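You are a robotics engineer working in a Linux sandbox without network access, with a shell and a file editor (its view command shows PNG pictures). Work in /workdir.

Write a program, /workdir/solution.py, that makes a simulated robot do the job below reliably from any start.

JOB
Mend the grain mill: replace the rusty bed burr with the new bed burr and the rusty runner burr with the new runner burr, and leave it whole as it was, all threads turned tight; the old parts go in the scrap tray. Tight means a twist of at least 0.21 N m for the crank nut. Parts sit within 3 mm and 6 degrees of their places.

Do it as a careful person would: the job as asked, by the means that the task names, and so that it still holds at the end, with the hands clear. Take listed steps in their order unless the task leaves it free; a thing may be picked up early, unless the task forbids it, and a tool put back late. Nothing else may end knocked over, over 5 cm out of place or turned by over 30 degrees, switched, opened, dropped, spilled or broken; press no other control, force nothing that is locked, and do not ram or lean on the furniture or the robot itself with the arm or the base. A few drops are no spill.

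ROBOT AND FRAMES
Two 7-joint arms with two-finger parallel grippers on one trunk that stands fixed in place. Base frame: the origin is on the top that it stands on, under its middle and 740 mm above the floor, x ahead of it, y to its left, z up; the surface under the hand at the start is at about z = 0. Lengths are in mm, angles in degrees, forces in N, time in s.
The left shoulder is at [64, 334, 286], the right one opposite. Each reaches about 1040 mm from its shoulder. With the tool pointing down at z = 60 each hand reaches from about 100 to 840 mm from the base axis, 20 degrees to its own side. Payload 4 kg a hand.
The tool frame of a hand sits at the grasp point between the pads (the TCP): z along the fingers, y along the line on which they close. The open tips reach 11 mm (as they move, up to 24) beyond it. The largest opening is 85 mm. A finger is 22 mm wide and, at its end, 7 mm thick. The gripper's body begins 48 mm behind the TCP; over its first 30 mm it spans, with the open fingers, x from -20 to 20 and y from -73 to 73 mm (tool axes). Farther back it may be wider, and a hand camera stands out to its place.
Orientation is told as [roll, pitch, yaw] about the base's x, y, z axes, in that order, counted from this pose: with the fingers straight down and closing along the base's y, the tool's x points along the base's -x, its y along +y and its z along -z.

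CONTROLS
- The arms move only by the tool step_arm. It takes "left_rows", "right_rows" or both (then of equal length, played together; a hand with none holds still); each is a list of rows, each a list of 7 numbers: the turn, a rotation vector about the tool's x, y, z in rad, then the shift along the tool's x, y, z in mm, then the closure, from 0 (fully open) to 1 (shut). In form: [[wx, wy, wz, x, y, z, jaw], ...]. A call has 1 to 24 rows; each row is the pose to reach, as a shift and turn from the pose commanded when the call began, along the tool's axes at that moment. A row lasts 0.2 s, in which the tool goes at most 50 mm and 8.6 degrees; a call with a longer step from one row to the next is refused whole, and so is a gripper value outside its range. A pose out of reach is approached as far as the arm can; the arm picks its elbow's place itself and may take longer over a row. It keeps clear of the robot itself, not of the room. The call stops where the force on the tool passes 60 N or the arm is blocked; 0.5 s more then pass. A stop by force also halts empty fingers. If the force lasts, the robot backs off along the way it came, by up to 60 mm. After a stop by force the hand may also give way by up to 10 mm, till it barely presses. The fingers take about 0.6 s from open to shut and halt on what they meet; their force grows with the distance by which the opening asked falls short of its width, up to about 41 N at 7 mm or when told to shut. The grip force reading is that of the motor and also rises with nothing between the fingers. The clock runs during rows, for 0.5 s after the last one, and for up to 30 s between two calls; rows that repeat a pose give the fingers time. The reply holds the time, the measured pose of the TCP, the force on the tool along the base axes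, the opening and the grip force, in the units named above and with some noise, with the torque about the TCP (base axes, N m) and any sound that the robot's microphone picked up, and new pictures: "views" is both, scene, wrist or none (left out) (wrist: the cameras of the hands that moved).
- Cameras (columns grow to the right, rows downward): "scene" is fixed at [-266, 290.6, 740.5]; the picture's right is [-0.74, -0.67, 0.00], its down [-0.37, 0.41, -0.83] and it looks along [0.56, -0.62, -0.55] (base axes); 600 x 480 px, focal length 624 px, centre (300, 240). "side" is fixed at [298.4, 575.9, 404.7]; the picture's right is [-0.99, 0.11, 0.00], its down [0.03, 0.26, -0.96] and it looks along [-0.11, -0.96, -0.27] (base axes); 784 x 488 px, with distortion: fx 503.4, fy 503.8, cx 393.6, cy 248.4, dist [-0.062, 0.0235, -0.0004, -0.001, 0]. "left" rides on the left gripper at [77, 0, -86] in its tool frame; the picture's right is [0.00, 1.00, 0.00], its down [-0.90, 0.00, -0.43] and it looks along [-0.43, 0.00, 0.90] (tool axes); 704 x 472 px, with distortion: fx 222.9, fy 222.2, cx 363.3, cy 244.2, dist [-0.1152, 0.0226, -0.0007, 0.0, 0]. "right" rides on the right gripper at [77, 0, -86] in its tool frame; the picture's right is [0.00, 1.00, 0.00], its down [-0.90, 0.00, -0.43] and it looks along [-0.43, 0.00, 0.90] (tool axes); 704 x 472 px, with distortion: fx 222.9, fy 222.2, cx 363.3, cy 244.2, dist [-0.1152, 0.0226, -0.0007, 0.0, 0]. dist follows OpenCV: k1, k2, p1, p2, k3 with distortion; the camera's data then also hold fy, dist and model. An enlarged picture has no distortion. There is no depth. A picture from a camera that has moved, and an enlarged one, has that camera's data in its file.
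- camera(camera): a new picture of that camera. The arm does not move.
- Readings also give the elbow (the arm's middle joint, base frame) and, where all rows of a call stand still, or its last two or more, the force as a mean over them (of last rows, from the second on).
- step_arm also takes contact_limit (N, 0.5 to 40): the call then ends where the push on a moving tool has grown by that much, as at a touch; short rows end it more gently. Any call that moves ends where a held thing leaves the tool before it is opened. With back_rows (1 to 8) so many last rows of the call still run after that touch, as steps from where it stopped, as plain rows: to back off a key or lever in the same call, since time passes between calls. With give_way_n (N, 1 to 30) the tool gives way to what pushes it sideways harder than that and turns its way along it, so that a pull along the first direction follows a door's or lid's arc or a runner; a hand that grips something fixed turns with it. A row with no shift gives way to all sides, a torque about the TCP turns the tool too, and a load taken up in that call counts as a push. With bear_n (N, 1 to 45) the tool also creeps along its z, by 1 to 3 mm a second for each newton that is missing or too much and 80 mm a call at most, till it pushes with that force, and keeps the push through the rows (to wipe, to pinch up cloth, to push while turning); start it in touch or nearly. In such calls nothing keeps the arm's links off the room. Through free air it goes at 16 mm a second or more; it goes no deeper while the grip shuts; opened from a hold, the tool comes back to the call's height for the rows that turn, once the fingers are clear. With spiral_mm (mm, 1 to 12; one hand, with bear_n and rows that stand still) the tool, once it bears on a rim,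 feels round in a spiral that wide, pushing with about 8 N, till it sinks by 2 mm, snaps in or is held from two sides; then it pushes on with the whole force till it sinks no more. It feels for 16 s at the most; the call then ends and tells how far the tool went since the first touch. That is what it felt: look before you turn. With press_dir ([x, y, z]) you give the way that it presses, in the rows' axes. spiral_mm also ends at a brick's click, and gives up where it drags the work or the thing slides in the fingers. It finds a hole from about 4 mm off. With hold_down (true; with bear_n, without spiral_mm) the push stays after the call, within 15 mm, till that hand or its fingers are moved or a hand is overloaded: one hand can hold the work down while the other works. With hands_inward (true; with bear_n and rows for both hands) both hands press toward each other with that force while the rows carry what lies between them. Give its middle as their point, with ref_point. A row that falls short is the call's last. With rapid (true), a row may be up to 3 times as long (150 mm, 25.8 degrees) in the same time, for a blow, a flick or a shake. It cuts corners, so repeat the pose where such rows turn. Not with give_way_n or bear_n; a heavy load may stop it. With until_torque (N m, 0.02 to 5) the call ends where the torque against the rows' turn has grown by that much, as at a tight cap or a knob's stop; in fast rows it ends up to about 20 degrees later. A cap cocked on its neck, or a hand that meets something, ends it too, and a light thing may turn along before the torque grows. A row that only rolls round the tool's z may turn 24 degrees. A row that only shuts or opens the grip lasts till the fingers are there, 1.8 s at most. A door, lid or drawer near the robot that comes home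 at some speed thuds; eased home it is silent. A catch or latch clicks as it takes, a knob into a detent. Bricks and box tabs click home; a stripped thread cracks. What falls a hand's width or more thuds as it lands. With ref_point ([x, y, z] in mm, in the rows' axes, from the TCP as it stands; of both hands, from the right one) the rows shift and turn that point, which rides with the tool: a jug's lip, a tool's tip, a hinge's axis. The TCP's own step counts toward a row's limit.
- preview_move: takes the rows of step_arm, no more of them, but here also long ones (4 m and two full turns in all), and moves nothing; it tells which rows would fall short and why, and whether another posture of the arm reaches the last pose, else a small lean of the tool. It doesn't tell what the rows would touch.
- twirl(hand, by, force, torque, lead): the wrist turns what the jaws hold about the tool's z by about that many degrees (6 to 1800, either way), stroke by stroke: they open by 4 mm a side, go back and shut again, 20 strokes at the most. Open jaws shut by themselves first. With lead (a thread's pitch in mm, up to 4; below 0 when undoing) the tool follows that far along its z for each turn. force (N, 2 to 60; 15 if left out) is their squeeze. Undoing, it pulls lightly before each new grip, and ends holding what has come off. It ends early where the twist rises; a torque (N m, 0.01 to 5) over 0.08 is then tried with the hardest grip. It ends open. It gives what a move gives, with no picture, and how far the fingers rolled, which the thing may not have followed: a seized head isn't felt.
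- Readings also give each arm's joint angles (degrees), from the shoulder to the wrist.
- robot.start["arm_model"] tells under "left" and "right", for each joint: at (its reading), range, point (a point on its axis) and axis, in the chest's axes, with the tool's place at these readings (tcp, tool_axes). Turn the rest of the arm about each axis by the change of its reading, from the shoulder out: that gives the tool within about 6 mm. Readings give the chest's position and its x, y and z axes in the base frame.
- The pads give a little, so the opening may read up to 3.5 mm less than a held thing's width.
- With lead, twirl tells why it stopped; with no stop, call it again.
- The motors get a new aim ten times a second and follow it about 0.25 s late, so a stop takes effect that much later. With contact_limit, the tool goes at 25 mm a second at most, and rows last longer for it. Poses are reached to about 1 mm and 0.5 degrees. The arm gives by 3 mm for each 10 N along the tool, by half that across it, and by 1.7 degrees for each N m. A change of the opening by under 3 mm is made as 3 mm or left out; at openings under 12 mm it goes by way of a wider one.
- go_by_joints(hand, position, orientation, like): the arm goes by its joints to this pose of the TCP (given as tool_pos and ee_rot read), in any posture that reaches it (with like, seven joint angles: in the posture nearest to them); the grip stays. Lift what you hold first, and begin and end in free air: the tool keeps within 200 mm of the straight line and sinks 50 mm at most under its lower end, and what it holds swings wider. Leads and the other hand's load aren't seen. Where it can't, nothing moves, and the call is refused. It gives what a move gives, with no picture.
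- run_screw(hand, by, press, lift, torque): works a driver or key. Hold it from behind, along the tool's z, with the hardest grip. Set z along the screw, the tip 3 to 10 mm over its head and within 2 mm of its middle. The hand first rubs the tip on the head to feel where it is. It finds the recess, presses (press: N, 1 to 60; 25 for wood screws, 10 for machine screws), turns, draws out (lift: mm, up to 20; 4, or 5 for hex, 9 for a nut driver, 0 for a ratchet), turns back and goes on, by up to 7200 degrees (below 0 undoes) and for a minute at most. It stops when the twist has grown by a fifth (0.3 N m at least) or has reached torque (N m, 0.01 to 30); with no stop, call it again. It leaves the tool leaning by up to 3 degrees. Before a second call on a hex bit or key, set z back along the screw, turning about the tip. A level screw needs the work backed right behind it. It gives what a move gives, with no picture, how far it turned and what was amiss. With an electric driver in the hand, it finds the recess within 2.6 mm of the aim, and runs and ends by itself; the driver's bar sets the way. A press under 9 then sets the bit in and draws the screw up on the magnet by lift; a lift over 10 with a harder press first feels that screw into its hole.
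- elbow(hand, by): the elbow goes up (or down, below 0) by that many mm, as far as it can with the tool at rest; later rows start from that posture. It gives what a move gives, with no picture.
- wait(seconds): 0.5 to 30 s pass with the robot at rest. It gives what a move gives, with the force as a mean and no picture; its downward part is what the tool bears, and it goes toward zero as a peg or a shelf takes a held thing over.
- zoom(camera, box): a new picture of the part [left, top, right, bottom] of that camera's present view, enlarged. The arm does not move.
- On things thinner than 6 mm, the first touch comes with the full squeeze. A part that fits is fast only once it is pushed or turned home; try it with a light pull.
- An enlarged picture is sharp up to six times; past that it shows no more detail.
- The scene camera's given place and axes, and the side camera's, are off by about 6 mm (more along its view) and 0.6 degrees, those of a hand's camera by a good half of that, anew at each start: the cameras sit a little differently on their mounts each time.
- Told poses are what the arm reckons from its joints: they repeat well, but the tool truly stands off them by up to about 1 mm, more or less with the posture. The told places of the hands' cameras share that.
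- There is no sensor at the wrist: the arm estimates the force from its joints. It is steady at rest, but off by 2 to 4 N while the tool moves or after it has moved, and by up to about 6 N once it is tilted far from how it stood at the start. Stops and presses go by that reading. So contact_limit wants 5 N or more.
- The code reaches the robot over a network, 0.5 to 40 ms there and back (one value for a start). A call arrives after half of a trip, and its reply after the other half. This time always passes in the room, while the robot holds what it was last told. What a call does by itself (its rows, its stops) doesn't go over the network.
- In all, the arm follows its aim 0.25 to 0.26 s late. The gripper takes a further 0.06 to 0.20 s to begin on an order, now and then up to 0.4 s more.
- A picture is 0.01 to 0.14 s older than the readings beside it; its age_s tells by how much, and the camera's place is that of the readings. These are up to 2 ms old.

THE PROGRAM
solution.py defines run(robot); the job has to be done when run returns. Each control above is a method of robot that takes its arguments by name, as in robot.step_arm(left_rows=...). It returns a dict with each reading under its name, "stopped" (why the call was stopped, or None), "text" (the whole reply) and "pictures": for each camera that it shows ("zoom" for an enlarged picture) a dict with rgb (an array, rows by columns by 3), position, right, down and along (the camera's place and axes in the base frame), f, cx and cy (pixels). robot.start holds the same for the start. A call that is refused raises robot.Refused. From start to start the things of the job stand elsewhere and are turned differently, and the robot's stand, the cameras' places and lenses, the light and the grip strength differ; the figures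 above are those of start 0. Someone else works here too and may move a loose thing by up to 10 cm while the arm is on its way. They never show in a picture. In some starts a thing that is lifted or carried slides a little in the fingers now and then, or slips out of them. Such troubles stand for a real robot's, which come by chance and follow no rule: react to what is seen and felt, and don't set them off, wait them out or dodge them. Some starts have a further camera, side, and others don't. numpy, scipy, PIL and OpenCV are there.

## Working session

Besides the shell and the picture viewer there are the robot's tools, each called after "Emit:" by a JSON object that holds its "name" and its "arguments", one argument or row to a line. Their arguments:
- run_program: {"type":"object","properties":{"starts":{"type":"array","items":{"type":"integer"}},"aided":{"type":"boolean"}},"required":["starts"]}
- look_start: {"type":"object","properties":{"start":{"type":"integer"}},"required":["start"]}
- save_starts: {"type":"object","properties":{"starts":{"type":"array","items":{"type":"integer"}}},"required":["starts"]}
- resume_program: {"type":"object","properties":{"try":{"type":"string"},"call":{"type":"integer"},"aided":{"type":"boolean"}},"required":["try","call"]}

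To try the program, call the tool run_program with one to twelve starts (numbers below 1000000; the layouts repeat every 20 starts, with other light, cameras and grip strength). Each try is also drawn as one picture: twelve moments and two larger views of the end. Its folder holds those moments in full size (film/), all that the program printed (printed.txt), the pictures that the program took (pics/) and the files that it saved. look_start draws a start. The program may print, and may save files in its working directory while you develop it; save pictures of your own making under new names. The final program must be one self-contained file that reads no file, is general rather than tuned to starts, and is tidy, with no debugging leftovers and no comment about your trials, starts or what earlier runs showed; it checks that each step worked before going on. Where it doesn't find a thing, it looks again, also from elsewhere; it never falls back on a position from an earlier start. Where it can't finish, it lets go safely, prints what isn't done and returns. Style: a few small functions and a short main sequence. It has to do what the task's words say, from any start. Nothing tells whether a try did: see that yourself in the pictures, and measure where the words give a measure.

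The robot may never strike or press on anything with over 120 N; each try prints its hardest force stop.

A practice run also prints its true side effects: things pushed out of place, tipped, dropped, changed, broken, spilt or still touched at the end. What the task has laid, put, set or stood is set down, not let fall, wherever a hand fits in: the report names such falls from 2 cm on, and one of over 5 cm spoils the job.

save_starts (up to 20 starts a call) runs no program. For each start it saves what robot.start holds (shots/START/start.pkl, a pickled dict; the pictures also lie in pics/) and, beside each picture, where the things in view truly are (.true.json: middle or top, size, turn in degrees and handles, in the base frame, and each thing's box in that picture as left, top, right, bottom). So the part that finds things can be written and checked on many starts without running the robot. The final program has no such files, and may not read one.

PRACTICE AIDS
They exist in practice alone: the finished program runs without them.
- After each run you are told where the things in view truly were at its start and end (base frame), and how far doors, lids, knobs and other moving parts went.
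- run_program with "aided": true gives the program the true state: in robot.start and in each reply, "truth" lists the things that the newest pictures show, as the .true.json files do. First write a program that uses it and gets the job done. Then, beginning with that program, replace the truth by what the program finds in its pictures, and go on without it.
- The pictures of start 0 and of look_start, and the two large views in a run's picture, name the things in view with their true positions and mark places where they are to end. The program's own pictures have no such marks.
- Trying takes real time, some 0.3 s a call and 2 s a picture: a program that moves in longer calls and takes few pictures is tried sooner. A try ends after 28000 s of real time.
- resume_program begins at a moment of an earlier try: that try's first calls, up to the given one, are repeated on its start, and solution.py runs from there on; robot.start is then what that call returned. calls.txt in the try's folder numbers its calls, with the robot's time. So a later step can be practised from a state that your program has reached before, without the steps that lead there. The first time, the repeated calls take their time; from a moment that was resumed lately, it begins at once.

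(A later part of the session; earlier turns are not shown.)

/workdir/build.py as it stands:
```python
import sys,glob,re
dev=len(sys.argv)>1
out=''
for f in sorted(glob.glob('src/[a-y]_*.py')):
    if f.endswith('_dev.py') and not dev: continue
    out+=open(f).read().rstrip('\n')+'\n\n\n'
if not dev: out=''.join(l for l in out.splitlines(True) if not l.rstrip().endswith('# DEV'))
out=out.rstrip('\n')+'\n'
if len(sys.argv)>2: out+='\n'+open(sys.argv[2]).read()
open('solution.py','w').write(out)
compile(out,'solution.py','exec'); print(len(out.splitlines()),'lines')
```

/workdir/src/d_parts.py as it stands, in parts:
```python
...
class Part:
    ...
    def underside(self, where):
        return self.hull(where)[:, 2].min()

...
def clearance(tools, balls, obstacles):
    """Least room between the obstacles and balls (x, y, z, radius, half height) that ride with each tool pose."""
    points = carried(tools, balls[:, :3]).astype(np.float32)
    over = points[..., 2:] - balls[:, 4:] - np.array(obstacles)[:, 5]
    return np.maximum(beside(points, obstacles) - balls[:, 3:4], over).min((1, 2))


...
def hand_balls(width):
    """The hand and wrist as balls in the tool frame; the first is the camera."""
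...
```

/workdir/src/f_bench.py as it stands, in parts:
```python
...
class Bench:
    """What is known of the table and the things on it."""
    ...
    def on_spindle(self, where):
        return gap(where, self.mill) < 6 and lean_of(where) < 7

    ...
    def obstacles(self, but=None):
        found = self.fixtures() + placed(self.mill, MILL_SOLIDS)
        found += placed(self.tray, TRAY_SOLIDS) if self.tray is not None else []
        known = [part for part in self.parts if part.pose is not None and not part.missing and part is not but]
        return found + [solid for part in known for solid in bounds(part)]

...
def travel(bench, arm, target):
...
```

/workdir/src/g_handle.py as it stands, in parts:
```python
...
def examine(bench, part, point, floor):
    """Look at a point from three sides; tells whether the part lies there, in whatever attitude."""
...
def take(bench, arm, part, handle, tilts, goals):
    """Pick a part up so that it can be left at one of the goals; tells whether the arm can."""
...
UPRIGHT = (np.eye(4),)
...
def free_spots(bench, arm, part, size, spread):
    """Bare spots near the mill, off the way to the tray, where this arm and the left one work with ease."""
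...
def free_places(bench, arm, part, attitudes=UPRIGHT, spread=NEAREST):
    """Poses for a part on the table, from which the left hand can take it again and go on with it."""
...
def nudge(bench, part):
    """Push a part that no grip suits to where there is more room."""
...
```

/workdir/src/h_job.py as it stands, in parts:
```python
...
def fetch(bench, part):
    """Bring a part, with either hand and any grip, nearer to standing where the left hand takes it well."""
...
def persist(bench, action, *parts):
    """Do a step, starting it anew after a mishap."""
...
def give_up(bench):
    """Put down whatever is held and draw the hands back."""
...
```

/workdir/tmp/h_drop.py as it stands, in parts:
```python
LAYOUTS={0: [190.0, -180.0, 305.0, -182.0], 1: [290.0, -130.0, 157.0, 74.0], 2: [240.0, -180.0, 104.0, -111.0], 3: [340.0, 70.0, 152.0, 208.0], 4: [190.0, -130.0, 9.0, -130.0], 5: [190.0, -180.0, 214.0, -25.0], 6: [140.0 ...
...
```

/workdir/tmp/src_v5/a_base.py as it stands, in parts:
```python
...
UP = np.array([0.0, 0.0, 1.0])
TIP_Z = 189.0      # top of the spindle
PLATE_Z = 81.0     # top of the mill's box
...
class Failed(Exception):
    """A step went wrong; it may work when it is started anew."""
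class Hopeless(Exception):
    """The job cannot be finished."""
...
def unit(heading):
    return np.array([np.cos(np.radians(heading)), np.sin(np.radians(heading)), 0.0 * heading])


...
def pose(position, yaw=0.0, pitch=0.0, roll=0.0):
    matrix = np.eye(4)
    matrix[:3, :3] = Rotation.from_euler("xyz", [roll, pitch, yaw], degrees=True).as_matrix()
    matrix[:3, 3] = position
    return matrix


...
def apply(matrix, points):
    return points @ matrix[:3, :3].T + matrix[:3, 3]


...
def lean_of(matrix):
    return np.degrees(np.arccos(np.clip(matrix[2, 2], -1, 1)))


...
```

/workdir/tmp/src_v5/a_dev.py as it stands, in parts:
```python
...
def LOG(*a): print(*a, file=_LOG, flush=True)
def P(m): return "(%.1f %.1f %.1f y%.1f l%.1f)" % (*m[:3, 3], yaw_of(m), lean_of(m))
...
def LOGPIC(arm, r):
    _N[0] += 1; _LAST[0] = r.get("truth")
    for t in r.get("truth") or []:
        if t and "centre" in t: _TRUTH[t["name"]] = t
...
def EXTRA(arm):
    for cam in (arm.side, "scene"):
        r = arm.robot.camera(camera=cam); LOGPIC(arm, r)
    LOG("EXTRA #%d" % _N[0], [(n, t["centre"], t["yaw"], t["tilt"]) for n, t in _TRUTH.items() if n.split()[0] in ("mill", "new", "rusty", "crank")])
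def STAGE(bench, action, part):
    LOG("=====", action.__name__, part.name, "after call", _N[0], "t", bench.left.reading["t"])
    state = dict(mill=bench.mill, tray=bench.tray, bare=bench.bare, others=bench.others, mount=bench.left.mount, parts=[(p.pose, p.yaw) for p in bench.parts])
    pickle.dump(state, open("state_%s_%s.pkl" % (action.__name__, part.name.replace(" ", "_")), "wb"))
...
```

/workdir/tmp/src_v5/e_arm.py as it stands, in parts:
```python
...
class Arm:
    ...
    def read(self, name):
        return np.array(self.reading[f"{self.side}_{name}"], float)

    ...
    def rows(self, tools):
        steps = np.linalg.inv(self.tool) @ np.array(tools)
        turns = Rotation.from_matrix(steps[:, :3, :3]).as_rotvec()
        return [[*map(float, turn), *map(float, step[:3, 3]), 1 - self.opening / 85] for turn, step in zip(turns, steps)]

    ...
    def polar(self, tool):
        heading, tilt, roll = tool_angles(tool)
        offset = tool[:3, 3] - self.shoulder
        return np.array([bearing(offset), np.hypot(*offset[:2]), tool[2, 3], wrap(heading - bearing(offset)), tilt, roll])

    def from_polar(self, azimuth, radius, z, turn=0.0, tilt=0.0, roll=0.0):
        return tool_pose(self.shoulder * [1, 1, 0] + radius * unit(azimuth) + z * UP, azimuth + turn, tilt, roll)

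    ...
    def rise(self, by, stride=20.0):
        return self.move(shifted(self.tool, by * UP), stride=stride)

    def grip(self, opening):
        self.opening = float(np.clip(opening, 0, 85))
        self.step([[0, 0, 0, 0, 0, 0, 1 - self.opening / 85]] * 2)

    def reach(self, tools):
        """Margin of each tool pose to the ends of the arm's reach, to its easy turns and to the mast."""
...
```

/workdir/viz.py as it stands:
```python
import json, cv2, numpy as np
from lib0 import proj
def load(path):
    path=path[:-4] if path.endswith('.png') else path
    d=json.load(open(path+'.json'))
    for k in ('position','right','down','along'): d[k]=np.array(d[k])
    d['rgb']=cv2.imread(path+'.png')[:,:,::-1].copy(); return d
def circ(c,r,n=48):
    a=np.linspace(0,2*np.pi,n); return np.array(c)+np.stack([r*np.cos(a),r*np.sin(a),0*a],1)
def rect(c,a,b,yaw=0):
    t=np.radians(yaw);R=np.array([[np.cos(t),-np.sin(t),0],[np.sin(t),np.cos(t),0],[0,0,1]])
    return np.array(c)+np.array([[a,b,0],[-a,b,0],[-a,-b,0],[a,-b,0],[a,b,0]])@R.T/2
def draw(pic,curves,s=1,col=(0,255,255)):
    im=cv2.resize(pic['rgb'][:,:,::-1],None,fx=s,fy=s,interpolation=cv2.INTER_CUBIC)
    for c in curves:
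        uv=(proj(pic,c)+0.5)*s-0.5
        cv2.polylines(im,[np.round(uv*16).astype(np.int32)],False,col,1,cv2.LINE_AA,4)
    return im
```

```bash
cd /workdir && cp -r src tmp/src_v6 && python3 - <<'EOF'
s=open('tmp/h_drop.py').read()
head=s.split('\n')[0]
new=head+'''
import random, traceback
TIME_LIMIT = 1000.0
_F = dict(rows=None, armed=None); _rng = random.Random(0)
def TNAME(part): return {"hopper": "mill hopper", "crank": "mill crank"}.get(part.name, part.name)
_lift, _step, _search = lift_clear, Arm.step, search
def lift_clear(bench, arm):
    if _F["armed"] is arm.part:
        where = arm.tool @ arm.hold
        seated = bench.on_spindle(where)
        _F["rows"] = (_rng.randint(1, 8) + int(max(TIP_Z - where[2, 3], 0) / 20)) if seated else _rng.randint(6, 26); _F["armed"] = None
    _lift(bench, arm)
def step(self, rows, **options):
    if self.part and _F["rows"] is not None:
        n = _F["rows"]; _F["rows"] -= len(rows)
        if n < len(rows):
            _F["rows"] = None; rows = [list(r) for r in rows[:n + 3]]
            for r in rows[n:]: r[6] = max(1 - (self.width + 14) / 85, 0)
            LOG("DROP", self.part.name, "row", n)
    elif not self.part: _F["rows"] = None
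    return _step(self, rows, **options)
Arm.step = step
def off_truth(part):
    t = _TRUTH.get(TNAME(part))
    middle = apply(part.pose, np.array([41.0 * (part.name == "crank"), 0, part.height / 2]))
    lean = lean_of(part.pose); dl = abs(lean - t["tilt"])
    if len(part.handles) == 2 and "new bed" not in part.name and "runner" not in part.name: dl = min(dl, abs(180 - lean - t["tilt"]))
    return np.linalg.norm(middle - t["centre"]), dl
def search(bench, part):
    LOGPIC(bench.left, bench.left.robot.camera(camera="scene"))
    try: _search(bench, part)
    except Hopeless as e: LOG("SEARCH", e)
    t = _TRUTH.get(TNAME(part))
    if not part.missing:
        LOG("FOUND" if max(off_truth(part)) < 8 else "WRONG", part.name, "err %.1f lean err %.1f" % off_truth(part), P(part.pose), t); return
    LOG("NOTFOUND", part.name, P(part.pose), t)
    if t["centre"][2] > -20:
        c = np.array(t["centre"], float)
        if part.name == "crank": c -= 41 * unit(t["yaw"])
        examine(bench, part, c + [_rng.uniform(-6, 6) for _ in range(3)], 0 if c[2] < 70 else PLATE_Z if c[2] < 150 else 160)
        if not part.missing and max(off_truth(part)) < 8:
            LOG("FOUND with help", part.name, "err %.1f lean err %.1f" % off_truth(part)); return
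    part.missing = True; bench.others.append((*t["centre"][:2], 0, 0, 60, t["centre"][2] + 45, 0))
    raise Hopeless("lost " + part.name)
def tumble(bench, part):
    if getattr(part, "tumbled", False): return
    arm = bench.left; handle = part.handles[2 if part is bench.crank else 0]
    if not take(bench, arm, part, handle, (45, 54), free_places(bench, arm, part, UPRIGHT, 3)):
        fetch(bench, part); raise Failed("fetched first")
    spot = free_spots(bench, arm, part, 70, 0)[0]; az, r = arm.polar(pose(spot))[:2]
    tilt = -65 if len(part.handles) == 2 else _rng.choice([-30, -50, -65])
    tools = np.array([arm.from_polar(az, r, 170, turn, tilt) for turn in range(-100, 101, 10)])
    tool = tools[np.minimum(arm.reach(tools), clearance(pose(-60 * UP) @ tools, hand_balls(85), bench.obstacles(part))).argmax()]
    travel(bench, arm, tool)
    b = hand_balls(85); low = (apply(arm.tool, b[:, :3])[:, 2] - b[:, 3]).min()
    arm.rise(-min(part.underside(arm.tool @ arm.hold) - 25, low - 15))
    part.tumbled = True; LOG("TUMBLE", part.name, P(arm.tool @ arm.hold)); arm.opening = 85.0; arm.grip(85)
def shove(bench, part):
    if getattr(part, "shoved", False):
        part.shoved = False; return
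    part.shoved = True; nudge(bench, part)
def run(robot):
    b = bench = Bench(Arm(robot, "left"), Arm(robot, "right"))
    persist(bench, survey)
    me = np.r_[b.mill[:2, 3], b.new_bed.pose[:2, 3]]; K = min(LAYOUTS, key=lambda k: np.linalg.norm(me - LAYOUTS[k])); _rng.seed(K + 100); LOG("LAYOUT", K)
    job = [(take_off, b.nut), (take_off, b.crank), (take_off, b.hopper), (scrap, b.old_runner), (scrap, b.old_bed),
           (mount, b.new_bed), (mount, b.new_runner), (mount, b.hopper), (mount, b.crank), (fasten, b.nut)]
    T = lambda p: (tumble, p); O = lambda p: (take_off, p); S = lambda p: (shove, p)
    steps = {6: [S(b.new_bed), S(b.new_runner), T(b.new_runner), S(b.new_runner), O(b.new_runner), O(b.nut), S(b.nut), T(b.nut), S(b.nut), O(b.nut)],
             13: [S(b.new_bed), O(b.nut), O(b.crank), S(b.crank), T(b.crank), S(b.crank), O(b.crank), O(b.hopper), S(b.hopper), T(b.hopper), S(b.hopper), O(b.hopper)]}.get(K, job)
    drops = {0: (0, 1, 2, 3, 4), 2: (0, 1, 2, 3, 4), 7: (1, 3, 4, 5, 6), 10: (5, 6, 7, 8, 9), 14: (5, 6, 7, 8, 9), 16: (0, 1, 3, 4, 8), 18: (2, 5, 7, 8, 9),
             1: (1, 3, 4, 6), 8: (0, 1, 2, 8), 11: (3, 4, 5, 6)}.get(K, ())
    for k, (action, part) in enumerate(steps):
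        STAGE(bench, action, part); _F["armed"] = part if k in drops else None
        try:
            persist(bench, action, part); print("ok", action.__name__, part.name, bench.left.reading["t"])
        except (Hopeless, robot.Refused) as e:
            print("FAILED", action.__name__, part.name, e); LOG("FAILED", action.__name__, part.name, e)
            give_up(bench); t = _TRUTH.get(TNAME(part)) or dict(centre=part.pose[:3, 3])
            if "time" in str(e) or action in (mount, fasten) or np.hypot(*(t["centre"][:2] - b.mill[:2, 3])) < 50: break
        except Exception:
            print(traceback.format_exc()); LOG(traceback.format_exc()); break
        bench.left.refused.clear()
    EXTRA(bench.left)
'''
open('tmp/h_drop2.py','w').write(new)
EOF
python3 build.py dev tmp/h_drop2.py; cat t_mock.py | head -80
```

```text
1821 lines
import sys,os,pickle,glob,time
sys.path.insert(0,'/workdir')
from stats import truth
from viz import load
TR={s:truth(s) for s in range(20)}; ST={s:pickle.load(open(f'shots/{s}/start.pkl','rb')) for s in range(20)}
src=open('solution.py').read(); os.makedirs('tmp/mock',exist_ok=True); os.chdir('tmp/mock')
exec(src)
LOGCALL=lambda *a:None; OVER=lambda *a:None; EXTRA=lambda *a:None; SAVE=lambda *a:None; STAGE=lambda b,a,p:LOG('=====',a.__name__,p.name)
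class Mock:
    class Refused(Exception): pass
    def __init__(s,k):
        s.start=dict(ST[k]); s.state={x:tool_pose(s.start[x+'_tool_pos'],180) for x in('left','right')}; s.t=0; s.w={'left':85,'right':85}; s.bench=None; s.calls=0; s.minroom=99; s.maxz=0
    def reply(s,stopped=None):
        r=dict(t=s.t,stopped=stopped,text='')
        for x,T in s.state.items():
            h,t,ro=tool_angles(T); r.update({x+'_tool_pos':T[:3,3].copy(),x+'_ee_rot':[ro,t,h-180],x+'_grip_width':s.w[x],x+'_joint angles':[0]*7,x+'_finger_force':30,x+'_contact_force':[0,0,0],x+'_wrist_torque':[0,0,.5 if s.w[x]<30 else 0]})
        return r
    def go_by_joints(s,hand,position,orientation,like): s.state[hand]=tool_pose(position,orientation[2]+180); s.t+=4; return s.reply()
    def twirl(s,**k): return s.reply('torque asked')
    def preview_move(s,**k):
        rows=np.array(list(k.values())[0]); R=Rotation.from_rotvec(np.vstack([[0,0,0],rows[:,:3]]))
        if np.degrees((R[:-1].inv()*R[1:]).magnitude()).sum()>720 or np.linalg.norm(np.diff(np.vstack([[0,0,0],rows[:,3:6]]),axis=0),axis=1).sum()>4000: print('preview too long')
        return dict(text='every row is in reach')
    def step_arm(s,**k):
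        x='left' if 'left_rows' in k else 'right'; rows=k[x+'_rows']; assert 1<=len(rows)<=24; B=s.state[x]; prev=B; s.calls+=1; arm=getattr(s.bench,x)
        for r in rows:
            D=np.eye(4); D[:3,:3]=Rotation.from_rotvec(r[:3]).as_matrix(); D[:3,3]=r[3:6]; T=B@D; d=np.linalg.inv(prev)@T
            rv=np.degrees(Rotation.from_matrix(d[:3,:3]).as_rotvec()); L=np.linalg.norm(d[:3,3])
            assert L<=50 and (np.linalg.norm(rv)<=8.6 or (np.hypot(*rv[:2])<.1 and abs(rv[2])<=24.001)),(rv,L)
            s.t+=max(.2,L/25 if 'contact_limit' in k else 0,abs(rv[2])/70); prev=T; w=85*(1-r[6])
            if w<s.w[x]-1 or w>s.w[x]: 
                s.w[x]=w
                for p in s.bench.parts:
                    for h in p.handles:
                        if abs(h.width-10-w)<.1: s.w[x]=h.width-1
            if arm.part and 'contact_limit' in k:
                W=T@arm.hold; floor=arm.part.seat_z+(7.5 if arm.part is s.bench.nut else 0) if s.bench.on_spindle(W) else 0
                if W[2,3]<floor: s.state[x]=shifted(T,(floor-W[2,3])*UP); s.t+=.5; return s.reply('force')
            if arm.reach(T[None])[0]<-2 and s.t>10: LOG('REACH',arm.reach(T[None]),np.round(arm.polar(T))); s.minroom=min(s.minroom,arm.reach(T[None])[0])
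        s.state[x]=prev; s.t+=.5; return s.reply()
class V:
    def shows(s,*a): return np.ones(3)
Arm.look=lambda s:V(); Arm.zoom=lambda *a:None
sight=lambda arm,part,guess,span,turn=None:(1,guess)
fit=lambda v,o,g,*a:(1,g)
check_hold=lambda arm:True
match=lambda *a,**k:(0,np.eye(4))
def survey(b):
    r=b.left.robot; r.bench=b; T=TR[K]; M=np.array(T['mill hopper']['centre'])*[1,1,0]
    b.right.unfold(*PARKING['right']); b.right.parked=True; b.left.unfold(*LOOKOUTS[0])
    b.mill=pose(M); b.tray=pose(M+[40,-290,0],90); L=T.get('mill leaflet',dict(centre=[500,-100,0],yaw=-90))
    b.others=placed(pose(np.array(L['centre'])*[1,1,0],L['yaw']+90)@pose([-97,0,0]),LEAFLET_SOLIDS)+[(*(M[:2]+[130,280]),0,0,25,60,0),(*(M[:2]+[130,460]),0,0,60,110,0)]
    for p in b.parts:
        p.yaw=-90; p.pose=b.seat(p)
        if p.name in T and 'new' in p.name: p.pose=pose(np.array(T[p.name]['centre'])*[1,1,0],T[p.name]['yaw'])
    b.bare=(GRID_X<M[0]+440)&(GRID_X>-60)&(abs(GRID_Y-M[1])<600)
for K in [int(a) for a in sys.argv[1:]] or range(20):
    _LOG=open(f'log{K}.txt','w'); t=time.time(); r=Mock(K); print(K,end=' '); run(r); _LOG.close()
    L=open(f'log{K}.txt').read().split('\n'); pl=[(l.split(),n.split()) for l,n in zip(L,L[1:]) if l.startswith('plan')]
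    print('    calls',r.calls,'reach',round(r.minroom),'%.0fs'%(time.time()-t),' '.join('%s%s:%s'%(w[1][0]+w[2][0],'R' if 'right' in w else '',n[1][:2] if n[0]=='try' else '-') for w,n in pl), 'travel',min(float(l.split()[2]) for l in L if l.startswith('travel')))
```

Emit:
{"name": "run_program", "arguments": {
  "starts": [120,121,122,126,127,128,130,131,133,134,136,138],
  "aided": true
}}

```text
start 120: the program ran to its end; ended at 1019 s after 644 calls; force stops 0; side effects: votive tipped; votive was pushed out of place; mill runner old was dropped, not set down; mill hopper was dropped, not set down; mill crank was dropped, not set down; picture: runs/016_start120/film.png
truly, at the start (base frame, mm): new bed burr middle [305.0, -182.0, 6.0], turned -132.0 degrees; new runner burr middle [311.0, -84.0, 34.0], turned -96.0 degrees; mill hopper middle [190.0, -180.0, 120.0], turned -90.0 degrees; mill crank middle [190.0, -221.0, 182.0], turned -90.0 degrees; crank nut middle [190.0, -180.0, 181.0], turned -90.0 degrees; rusty runner burr middle [190.0, -180.0, 138.0], turned -90.0 degrees; scrap tray top [230.0, -470.0, 4.0], turned -90.0 degrees; mill leaflet middle [475.0, -85.0, 133.0], turned -85.0 degrees; scrap tray middle [230.0, -470.0, 11.0], turned -90.0 degrees; votive candle middle [320.0, 100.0, 20.0], turned 101.0 degrees
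truly, at the end (base frame, mm): new bed burr middle [305.0, -182.0, 6.0], turned -132.0 degrees; new runner burr middle [311.0, -84.0, 34.0], turned -96.0 degrees; mill hopper middle [201.0, 70.0, 39.0], turned 122.0 degrees; mill crank middle [310.0, 108.0, 20.0], turned 100.0 degrees; crank nut middle [202.0, -3.0, 8.0], turned -30.0 degrees; rusty bed burr middle [190.0, -180.0, 98.0], turned -90.0 degrees; rusty runner burr middle [256.0, 5.0, 34.0], turned -146.0 degrees; scrap tray top [230.0, -470.0, 4.0], turned -90.0 degrees; mill leaflet middle [476.0, -85.0, 133.0], turned -85.0 degrees; votive candle middle [349.0, 179.0, 19.0], turned -78.0 degrees; stoneware mug middle [320.0, 280.0, 46.0], turned 166.0 degrees
the crank nut slipped in the fingers
ok take_off crank nut 249.0
the crank slipped in the fingers
ok take_off crank 284.6
the hopper slipped in the fingers
ok take_off hopper 390.0
the rusty runner burr slipped in the fingers
the rusty runner burr cannot be taken as it must
the rusty runner burr cannot be taken as it must
the rusty runner burr cannot be taken as it must
the rusty runner burr slipped in the fingers
FAILED scrap rusty runner burr the time is up

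start 121: the program ran to its end; ended at 1011 s after 500 calls; force stops 0; side effects: none; picture: runs/016_start121/film.png
truly, at the start (base frame, mm): new bed burr middle [157.0, 74.0, 6.0], turned 161.0 degrees; new runner burr middle [339.0, 32.0, 34.0], turned 152.0 degrees; mill hopper middle [290.0, -130.0, 120.0], turned -90.0 degrees; mill crank middle [290.0, -171.0, 182.0], turned -90.0 degrees; crank nut middle [290.0, -130.0, 181.0], turned -90.0 degrees; rusty runner burr middle [290.0, -130.0, 138.0], turned -90.0 degrees; scrap tray top [330.0, -420.0, 4.0], turned -90.0 degrees; mill leaflet middle [593.0, -85.0, 133.0], turned -95.0 degrees; votive candle middle [420.0, 150.0, 20.0], turned 101.0 degrees
truly, at the end (base frame, mm): new bed burr middle [290.0, -130.0, 98.0], turned -90.0 degrees; new runner burr middle [449.0, -34.0, 19.0], turned -22.0 degrees; mill hopper middle [274.0, 122.0, 39.0], turned -62.0 degrees; mill crank middle [60.0, 25.0, 15.0], turned -26.0 degrees; crank nut middle [125.0, -129.0, 8.0], turned 166.0 degrees; rusty bed burr middle [329.0, -366.0, 10.0], turned 59.0 degrees; rusty runner burr middle [330.0, -450.0, 38.0], turned -119.0 degrees; scrap tray top [330.0, -422.0, 4.0], turned -89.0 degrees; votive candle middle [420.0, 150.0, 20.0], turned 101.0 degrees; mill leaflet middle [593.0, -85.0, 133.0], turned -95.0 degrees; stoneware mug middle [420.0, 330.0, 46.0], turned 166.0 degrees
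ok take_off crank nut 189.8
the crank slipped in the fingers
the crank is out of reach
the crank is out of reach
the crank is out of reach
the crank is out of reach
the crank is out of reach
the crank is out of reach
the crank is out of reach
the crank is out of reach
FAILED take_off crank it keeps going wrong
ok take_off hopper 457.6
the rusty runner burr slipped in the fingers
ok scrap rusty runner burr 537.1
the rusty bed burr slipped in the fingers
ok scrap rusty bed burr 648.7
ok mount new bed burr 709.8
the new runner burr slipped in the fingers
FAILED mount new runner burr the time is up

start 122: the program ran to its end; ended at 1029 s after 529 calls; force stops 0; side effects: mill runner old was dropped, not set down; mill hopper was dropped, not set down; mill crank was dropped, not set down; mill bed old was dropped, not set down; picture: runs/016_start122/film.png
truly, at the start (base frame, mm): new bed burr middle [104.0, -111.0, 6.0], turned -122.0 degrees; new runner burr middle [355.0, -53.0, 34.0], turned -69.0 degrees; mill hopper middle [240.0, -180.0, 120.0], turned -90.0 degrees; mill crank middle [240.0, -221.0, 182.0], turned -90.0 degrees; crank nut middle [240.0, -180.0, 181.0], turned -90.0 degrees; rusty runner burr middle [240.0, -180.0, 138.0], turned -90.0 degrees; scrap tray top [280.0, -470.0, 4.0], turned -90.0 degrees; mill leaflet middle [542.0, -248.0, 133.0], turned -90.0 degrees; votive candle middle [370.0, 100.0, 20.0], turned 101.0 degrees; scrap tray middle [280.0, -470.0, 11.0], turned -90.0 degrees
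truly, at the end (base frame, mm): new runner burr middle [240.0, -180.0, 138.0], turned -93.0 degrees; mill hopper middle [240.0, -180.0, 120.0], turned -79.0 degrees; mill crank middle [525.0, 92.0, 20.0], turned -19.0 degrees; crank nut middle [226.0, -4.0, 8.0], turned -48.0 degrees; rusty bed burr middle [280.0, -415.0, 10.0], turned -60.0 degrees; rusty runner burr middle [439.0, -90.0, 19.0], turned -151.0 degrees; scrap tray top [280.0, -470.0, 4.0], turned -90.0 degrees; votive candle middle [370.0, 100.0, 20.0], turned 101.0 degrees; stoneware mug middle [370.0, 280.0, 46.0], turned 166.0 degrees; mill leaflet middle [556.0, -250.0, 133.0], turned -93.0 degrees
the crank nut slipped in the fingers
ok take_off crank nut 235.2
the crank slipped in the fingers
ok take_off crank 398.4
the hopper slipped in the fingers
ok take_off hopper 542.7
the rusty runner burr slipped in the fingers
the rusty runner burr is out of reach
the rusty runner burr is out of reach
the rusty runner burr is out of reach
the rusty runner burr is out of reach
the rusty runner burr is out of reach
the rusty runner burr is out of reach
the rusty runner burr is out of reach
the rusty runner burr is out of reach
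FAILED scrap rusty runner burr it keeps going wrong
the rusty bed burr slipped in the fingers
ok scrap rusty bed burr 749.5
ok mount new bed burr 816.3
ok mount new runner burr 849.1
ok mount hopper 876.8
the crank slipped in the fingers
FAILED mount crank the time is up

start 126: the program ran to its end; ended at 1033 s after 573 calls; force stops 0; side effects: mill nut on the floor; picture: runs/016_start126/film.png
truly, at the start (base frame, mm): new bed burr middle [43.0, -205.0, 6.0], turned -35.0 degrees; new runner burr middle [234.0, -192.0, 34.0], turned -39.0 degrees; mill hopper middle [140.0, -80.0, 120.0], turned -90.0 degrees; mill crank middle [140.0, -121.0, 182.0], turned -90.0 degrees; crank nut middle [140.0, -80.0, 181.0], turned -90.0 degrees; rusty runner burr middle [140.0, -80.0, 138.0], turned -90.0 degrees; scrap tray top [180.0, -370.0, 4.0], turned -90.0 degrees; mill leaflet middle [426.0, -17.0, 133.0], turned -88.0 degrees
truly, at the end (base frame, mm): new bed burr middle [81.0, -220.0, 6.0], turned -38.0 degrees; new runner burr middle [236.0, 94.0, 34.0], turned 19.0 degrees; mill hopper middle [140.0, -80.0, 120.0], turned -90.0 degrees; mill crank middle [141.0, -121.0, 182.0], turned -89.0 degrees; crank nut middle [721.0, 49.0, -732.0], turned -145.0 degrees; rusty runner burr middle [140.0, -80.0, 138.0], turned -90.0 degrees; scrap tray top [180.0, -370.0, 4.0], turned -90.0 degrees; mill leaflet middle [426.0, -17.0, 133.0], turned -88.0 degrees; stoneware mug middle [270.0, 380.0, 46.0], turned 166.0 degrees
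the new bed burr had to be pushed clear
ok shove new bed burr 95.5
the new runner burr had to be pushed clear
ok shove new runner burr 141.0
fetched first
fetched first
fetched first
fetched first
fetched first
fetched first
fetched first
fetched first
fetched first
FAILED tumble new runner burr it keeps going wrong
the new runner burr had to be pushed clear
ok shove new runner burr 459.6
ok take_off new runner burr 459.6
ok take_off crank nut 601.4
the crank nut had to be pushed clear
ok shove crank nut 630.7
fetched first
fetched first
fetched first
fetched first
fetched first
fetched first
fetched first
the crank nut slipped in the fingers
the right arm refused a move: it found no way there; nothing moved
FAILED tumble crank nut it keeps going wrong
FAILED shove crank nut the time is up

start 127: the program ran to its end; ended at 1019 s after 508 calls; force stops 0; side effects: mill bed old was dropped, not set down; mill bed was dropped, not set down; mill crank was dropped, not set down; mill runner old was dropped, not set down; picture: runs/016_start127/film.png
truly, at the start (base frame, mm): new bed burr middle [209.0, 154.0, 6.0], turned -74.0 degrees; new runner burr middle [363.0, -14.0, 34.0], turned -140.0 degrees; mill hopper middle [240.0, -130.0, 120.0], turned -90.0 degrees; mill crank middle [240.0, -171.0, 182.0], turned -90.0 degrees; crank nut middle [240.0, -130.0, 181.0], turned -90.0 degrees; rusty runner burr middle [240.0, -130.0, 138.0], turned -90.0 degrees; scrap tray top [280.0, -420.0, 4.0], turned -90.0 degrees; scrap tray middle [280.0, -420.0, 11.0], turned -90.0 degrees; mill leaflet middle [564.0, -152.0, 133.0], turned -90.0 degrees
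truly, at the end (base frame, mm): new bed burr middle [313.0, -38.0, 16.0], turned -23.0 degrees; new runner burr middle [365.0, -13.0, 34.0], turned -140.0 degrees; mill hopper middle [251.0, 46.0, 39.0], turned -80.0 degrees; mill crank middle [551.0, 422.0, 20.0], turned 20.0 degrees; crank nut middle [377.0, -129.0, 8.0], turned -99.0 degrees; rusty bed burr middle [285.0, -393.0, 10.0], turned 0.0 degrees; rusty runner burr middle [281.0, -463.0, 38.0], turned -31.0 degrees; scrap tray top [282.0, -434.0, 4.0], turned -94.0 degrees; votive candle middle [370.0, 150.0, 20.0], turned 101.0 degrees; stoneware mug middle [370.0, 330.0, 46.0], turned 166.0 degrees
ok take_off crank nut 185.2
the crank slipped in the fingers
ok take_off crank 402.5
ok take_off hopper 445.2
the rusty runner burr slipped in the fingers
the rusty runner burr cannot be brought to its place
something lies where the rusty runner burr was to go
something lies where the rusty runner burr was to go
ok scrap rusty runner burr 858.8
the rusty bed burr slipped in the fingers
ok scrap rusty bed burr 959.3
the new bed burr slipped in the fingers
FAILED mount new bed burr the time is up

start 128: the program ran to its end; ended at 482 s after 192 calls; force stops 0; side effects: none; picture: runs/016_start128/film.png
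truly, at the start (base frame, mm): new bed burr middle [69.0, 142.0, 6.0], turned 174.0 degrees; new runner burr middle [262.0, 114.0, 34.0], turned 20.0 degrees; mill hopper middle [140.0, -30.0, 120.0], turned -90.0 degrees; mill crank middle [140.0, -71.0, 182.0], turned -90.0 degrees; crank nut middle [140.0, -30.0, 181.0], turned -90.0 degrees; rusty runner burr middle [140.0, -30.0, 138.0], turned -90.0 degrees; scrap tray top [180.0, -320.0, 4.0], turned -90.0 degrees; mill leaflet middle [425.0, -139.0, 133.0], turned -88.0 degrees
truly, at the end (base frame, mm): new bed burr middle [69.0, 142.0, 6.0], turned 174.0 degrees; new runner burr middle [262.0, 114.0, 34.0], turned 20.0 degrees; mill hopper middle [140.0, -31.0, 120.0], turned -90.0 degrees; mill crank middle [140.0, -74.0, 176.0], turned -89.0 degrees; crank nut middle [11.0, -65.0, 15.0], turned 78.0 degrees; rusty runner burr middle [140.0, -29.0, 138.0], turned -90.0 degrees; scrap tray top [180.0, -320.0, 4.0], turned -90.0 degrees; stoneware mug middle [270.0, 430.0, 46.0], turned 166.0 degrees
the crank nut slipped in the fingers
the crank nut is out of reach
the crank nut is out of reach
the crank nut is out of reach
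the crank nut is out of reach
the crank nut is out of reach
the crank nut is out of reach
the crank nut is out of reach
the crank nut is out of reach
FAILED take_off crank nut it keeps going wrong
the crank slipped in the fingers
the crank is out of reach
the crank is out of reach
the crank is out of reach
the crank is out of reach
the crank is out of reach
the crank is out of reach
the crank is out of reach
the crank is out of reach
FAILED take_off crank it keeps going wrong

start 130: the program ran to its end; ended at 1009 s after 607 calls; force stops 0; side effects: none; picture: runs/016_start130/film.png
truly, at the start (base frame, mm): new bed burr middle [301.0, -46.0, 6.0], turned 107.0 degrees; new runner burr middle [237.0, 106.0, 34.0], turned 99.0 degrees; mill hopper middle [240.0, -180.0, 120.0], turned -90.0 degrees; mill crank middle [240.0, -221.0, 182.0], turned -90.0 degrees; crank nut middle [240.0, -180.0, 181.0], turned -90.0 degrees; rusty runner burr middle [240.0, -180.0, 138.0], turned -90.0 degrees; scrap tray top [280.0, -470.0, 4.0], turned -90.0 degrees; mill leaflet middle [553.0, -103.0, 133.0], turned -91.0 degrees; votive candle middle [370.0, 100.0, 20.0], turned 101.0 degrees; scrap tray middle [280.0, -470.0, 11.0], turned -90.0 degrees
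truly, at the end (base frame, mm): new bed burr middle [274.0, 23.0, 29.0], turned 100.0 degrees; new runner burr middle [238.0, 106.0, 34.0], turned 99.0 degrees; mill hopper middle [496.0, 243.0, 39.0], turned 3.0 degrees; mill crank middle [101.0, -155.0, 20.0], turned -59.0 degrees; crank nut middle [201.0, 82.0, 8.0], turned -4.0 degrees; rusty bed burr middle [276.0, -404.0, 10.0], turned -146.0 degrees; rusty runner burr middle [282.0, -489.0, 38.0], turned -57.0 degrees; scrap tray top [278.0, -458.0, 4.0], turned -87.0 degrees; scrap tray middle [278.0, -458.0, 11.0], turned -87.0 degrees; mill leaflet middle [553.0, -103.0, 133.0], turned -91.0 degrees
ok take_off crank nut 183.4
ok take_off crank 208.0
the hopper slipped in the fingers
ok take_off hopper 272.8
ok scrap rusty runner burr 301.4
ok scrap rusty bed burr 331.0
the new bed burr slipped in the fingers
the new bed burr is not where it was put
the new bed burr is out of reach
the new bed burr is out of reach
the new bed burr is out of reach
the new bed burr is out of reach
FAILED mount new bed burr the time is up

start 131: the program ran to its end; ended at 858 s after 475 calls; force stops 0; side effects: mill bed old was dropped, not set down; mill runner was dropped, not set down; mill runner old was dropped, not set down; picture: runs/016_start131/film.png
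truly, at the start (base frame, mm): new bed burr middle [163.0, 293.0, 6.0], turned -118.0 degrees; new runner burr middle [409.0, 211.0, 34.0], turned 39.0 degrees; mill hopper middle [340.0, 70.0, 120.0], turned -90.0 degrees; mill crank middle [340.0, 29.0, 182.0], turned -90.0 degrees; crank nut middle [340.0, 70.0, 181.0], turned -90.0 degrees; rusty runner burr middle [340.0, 70.0, 138.0], turned -90.0 degrees; scrap tray top [380.0, -220.0, 4.0], turned -90.0 degrees; mill leaflet middle [607.0, -46.0, 133.0], turned -99.0 degrees
truly, at the end (base frame, mm): new bed burr middle [340.0, 70.0, 98.0], turned 91.0 degrees; new runner burr middle [340.0, 70.0, 138.0], turned -89.0 degrees; mill hopper middle [339.0, 70.0, 120.0], turned -89.0 degrees; mill crank middle [341.0, 29.0, 182.0], turned -90.0 degrees; crank nut middle [340.0, 70.0, 181.0], turned -103.0 degrees; rusty bed burr middle [397.0, -189.0, 10.0], turned -156.0 degrees; rusty runner burr middle [365.0, -255.0, 38.0], turned -88.0 degrees; scrap tray top [380.0, -225.0, 4.0], turned -89.0 degrees; mill leaflet middle [607.0, -46.0, 133.0], turned -99.0 degrees; scrap tray middle [380.0, -225.0, 11.0], turned -89.0 degrees; votive candle middle [470.0, 350.0, 20.0], turned 101.0 degrees
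ok take_off crank nut 181.6
ok take_off crank 205.3
ok take_off hopper 229.3
the rusty runner burr slipped in the fingers
ok scrap rusty runner burr 444.1
the rusty bed burr slipped in the fingers
ok scrap rusty bed burr 480.4
the new bed burr slipped in the fingers
ok mount new bed burr 582.9
the new runner burr slipped in the fingers
ok mount new runner burr 660.5
ok mount hopper 687.1
ok mount crank 713.8
ok fasten crank nut 858.3

start 133: the program ran to its end; ended at 888 s after 496 calls; force stops 0; side effects: none; picture: runs/016_start133/film.png
truly, at the start (base frame, mm): new bed burr middle [106.0, 87.0, 6.0], turned -92.0 degrees; new runner burr middle [274.0, 69.0, 34.0], turned -26.0 degrees; mill hopper middle [190.0, -80.0, 120.0], turned -90.0 degrees; mill crank middle [190.0, -121.0, 182.0], turned -90.0 degrees; crank nut middle [190.0, -80.0, 181.0], turned -90.0 degrees; rusty runner burr middle [190.0, -80.0, 138.0], turned -90.0 degrees; scrap tray top [230.0, -370.0, 4.0], turned -90.0 degrees; mill leaflet middle [505.0, 44.0, 133.0], turned -88.0 degrees; scrap tray middle [230.0, -370.0, 11.0], turned -90.0 degrees
truly, at the end (base frame, mm): new bed burr middle [149.0, 94.0, 6.0], turned -94.0 degrees; new runner burr middle [274.0, 69.0, 34.0], turned -26.0 degrees; mill hopper middle [468.0, 347.0, 39.0], turned -18.0 degrees; mill crank middle [576.0, 471.0, 20.0], turned 19.0 degrees; crank nut middle [325.0, -180.0, 8.0], turned -124.0 degrees; rusty bed burr middle [190.0, -80.0, 98.0], turned -90.0 degrees; rusty runner burr middle [190.0, -80.0, 138.0], turned -89.0 degrees; scrap tray top [230.0, -370.0, 4.0], turned -90.0 degrees; stoneware mug middle [320.0, 380.0, 46.0], turned 166.0 degrees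; votive candle middle [320.0, 200.0, 20.0], turned 101.0 degrees
the new bed burr had to be pushed clear
ok shove new bed burr 95.9
ok take_off crank nut 233.3
ok take_off crank 263.6
the crank had to be pushed clear
ok shove crank 295.2
fetched first
the crank slipped in the fingers
ok tumble crank 391.0
the crank had to be pushed clear
ok shove crank 440.1
ok take_off crank 499.6
ok take_off hopper 545.4
the hopper had to be pushed clear
ok shove hopper 576.7
the hopper is not where it was
fetched first
fetched first
fetched first
fetched first
fetched first
fetched first
fetched first
fetched first
FAILED tumble hopper it keeps going wrong
the hopper had to be pushed clear
ok shove hopper 874.4
ok take_off hopper 874.4

start 134: the program ran to its end; ended at 800 s after 393 calls; force stops 0; side effects: none; picture: runs/016_start134/film.png
truly, at the start (base frame, mm): new bed burr middle [249.0, 198.0, 6.0], turned -146.0 degrees; new runner burr middle [369.0, 132.0, 34.0], turned 169.0 degrees; mill hopper middle [240.0, -30.0, 120.0], turned -90.0 degrees; mill crank middle [240.0, -71.0, 182.0], turned -90.0 degrees; crank nut middle [240.0, -30.0, 181.0], turned -90.0 degrees; rusty runner burr middle [240.0, -30.0, 138.0], turned -90.0 degrees; scrap tray top [280.0, -320.0, 4.0], turned -90.0 degrees; mill leaflet middle [500.0, -146.0, 133.0], turned -78.0 degrees; scrap tray middle [280.0, -320.0, 11.0], turned -90.0 degrees
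truly, at the end (base frame, mm): new bed burr middle [240.0, -30.0, 98.0], turned -180.0 degrees; new runner burr middle [240.0, -30.0, 138.0], turned 89.0 degrees; mill hopper middle [468.0, 71.0, 37.0], turned -30.0 degrees; mill crank middle [501.0, 196.0, 20.0], turned 20.0 degrees; crank nut middle [100.0, -131.0, 8.0], turned 146.0 degrees; rusty bed burr middle [283.0, -279.0, 10.0], turned -149.0 degrees; rusty runner burr middle [284.0, -350.0, 38.0], turned -150.0 degrees; scrap tray top [280.0, -320.0, 4.0], turned -90.0 degrees; stoneware mug middle [370.0, 430.0, 46.0], turned 166.0 degrees
ok take_off crank nut 180.5
ok take_off crank 209.6
ok take_off hopper 234.3
ok scrap rusty runner burr 260.2
ok scrap rusty bed burr 289.9
the new bed burr slipped in the fingers
something lies where the new bed burr was to go
something lies where the new bed burr was to go
something lies where the new bed burr was to go
ok mount new bed burr 558.9
the new runner burr slipped in the fingers
ok mount new runner burr 632.6
the hopper slipped in the fingers
the hopper is out of reach
the hopper is out of reach
the hopper is out of reach
the hopper is out of reach
the hopper is out of reach
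the hopper is out of reach
the hopper is out of reach
the hopper is out of reach
FAILED mount hopper it keeps going wrong

start 136: the program ran to its end; ended at 1016 s after 450 calls; force stops 0; side effects: mill runner old was dropped, not set down; mill crank was dropped, not set down; mill nut was dropped, not set down; picture: runs/016_start136/film.png
truly, at the start (base frame, mm): new bed burr middle [180.0, 225.0, 6.0], turned 142.0 degrees; new runner burr middle [441.0, 264.0, 34.0], turned 67.0 degrees; mill hopper middle [340.0, 70.0, 120.0], turned -90.0 degrees; mill crank middle [340.0, 29.0, 182.0], turned -90.0 degrees; crank nut middle [340.0, 70.0, 181.0], turned -90.0 degrees; rusty runner burr middle [340.0, 70.0, 138.0], turned -90.0 degrees; scrap tray top [380.0, -220.0, 4.0], turned -90.0 degrees; votive candle middle [470.0, 350.0, 20.0], turned 101.0 degrees; stoneware mug middle [470.0, 530.0, 46.0], turned 166.0 degrees; mill leaflet middle [610.0, 46.0, 133.0], turned -89.0 degrees
truly, at the end (base frame, mm): new bed burr middle [180.0, 225.0, 6.0], turned 142.0 degrees; new runner burr middle [441.0, 264.0, 34.0], turned 67.0 degrees; mill hopper middle [351.0, 221.0, 39.0], turned -100.0 degrees; mill crank middle [200.0, -80.0, 20.0], turned -79.0 degrees; crank nut middle [44.0, 42.0, 8.0], turned -49.0 degrees; rusty bed burr middle [340.0, 70.0, 98.0], turned -90.0 degrees; rusty runner burr middle [218.0, 118.0, 19.0], turned -177.0 degrees; scrap tray top [380.0, -220.0, 4.0], turned -90.0 degrees; mill leaflet middle [610.0, 46.0, 133.0], turned -89.0 degrees; scrap tray middle [380.0, -220.0, 11.0], turned -90.0 degrees; votive candle middle [470.0, 350.0, 20.0], turned 101.0 degrees
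the crank nut slipped in the fingers
FAILED take_off crank nut lost crank nut
the crank slipped in the fingers
ok take_off crank 597.1
ok take_off hopper 635.6
the rusty runner burr slipped in the fingers
FAILED scrap rusty runner burr the time is up

start 138: the program ran to its end; ended at 970 s after 502 calls; force stops 0; side effects: mill crank was dropped, not set down; mill hopper was dropped, not set down; mill bed was dropped, not set down; picture: runs/016_start138/film.png
truly, at the start (base frame, mm): new bed burr middle [174.0, 11.0, 6.0], turned -42.0 degrees; new runner burr middle [388.0, 31.0, 34.0], turned 158.0 degrees; mill hopper middle [290.0, -130.0, 120.0], turned -90.0 degrees; mill crank middle [290.0, -171.0, 182.0], turned -90.0 degrees; crank nut middle [290.0, -130.0, 181.0], turned -90.0 degrees; rusty runner burr middle [290.0, -130.0, 138.0], turned -90.0 degrees; scrap tray top [330.0, -420.0, 4.0], turned -90.0 degrees; scrap tray middle [330.0, -420.0, 11.0], turned -90.0 degrees; mill leaflet middle [577.0, -53.0, 133.0], turned -88.0 degrees
truly, at the end (base frame, mm): new bed burr middle [290.0, -130.0, 98.0], turned -90.0 degrees; new runner burr middle [289.0, -130.0, 138.0], turned 175.0 degrees; mill hopper middle [291.0, -130.0, 120.0], turned 158.0 degrees; mill crank middle [189.0, -253.0, 13.0], turned 146.0 degrees; crank nut middle [125.0, -130.0, 8.0], turned 166.0 degrees; rusty bed burr middle [331.0, -364.0, 10.0], turned -149.0 degrees; rusty runner burr middle [332.0, -449.0, 38.0], turned -151.0 degrees; scrap tray top [330.0, -420.0, 4.0], turned -90.0 degrees; scrap tray middle [330.0, -420.0, 11.0], turned -90.0 degrees
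ok take_off crank nut 183.6
ok take_off crank 208.3
the hopper slipped in the fingers
ok take_off hopper 301.9
ok scrap rusty runner burr 330.9
ok scrap rusty bed burr 362.9
the new bed burr slipped in the fingers
ok mount new bed burr 577.9
ok mount new runner burr 608.3
the hopper slipped in the fingers
ok mount hopper 830.5
the crank slipped in the fingers
the crank cannot be brought to its place
the crank cannot be brought to its place
the crank cannot be brought to its place
the crank cannot be brought to its place
the crank cannot be brought to its place
the crank cannot be brought to its place
the crank cannot be brought to its place
the crank cannot be brought to its place
FAILED mount crank it keeps going wrong
```

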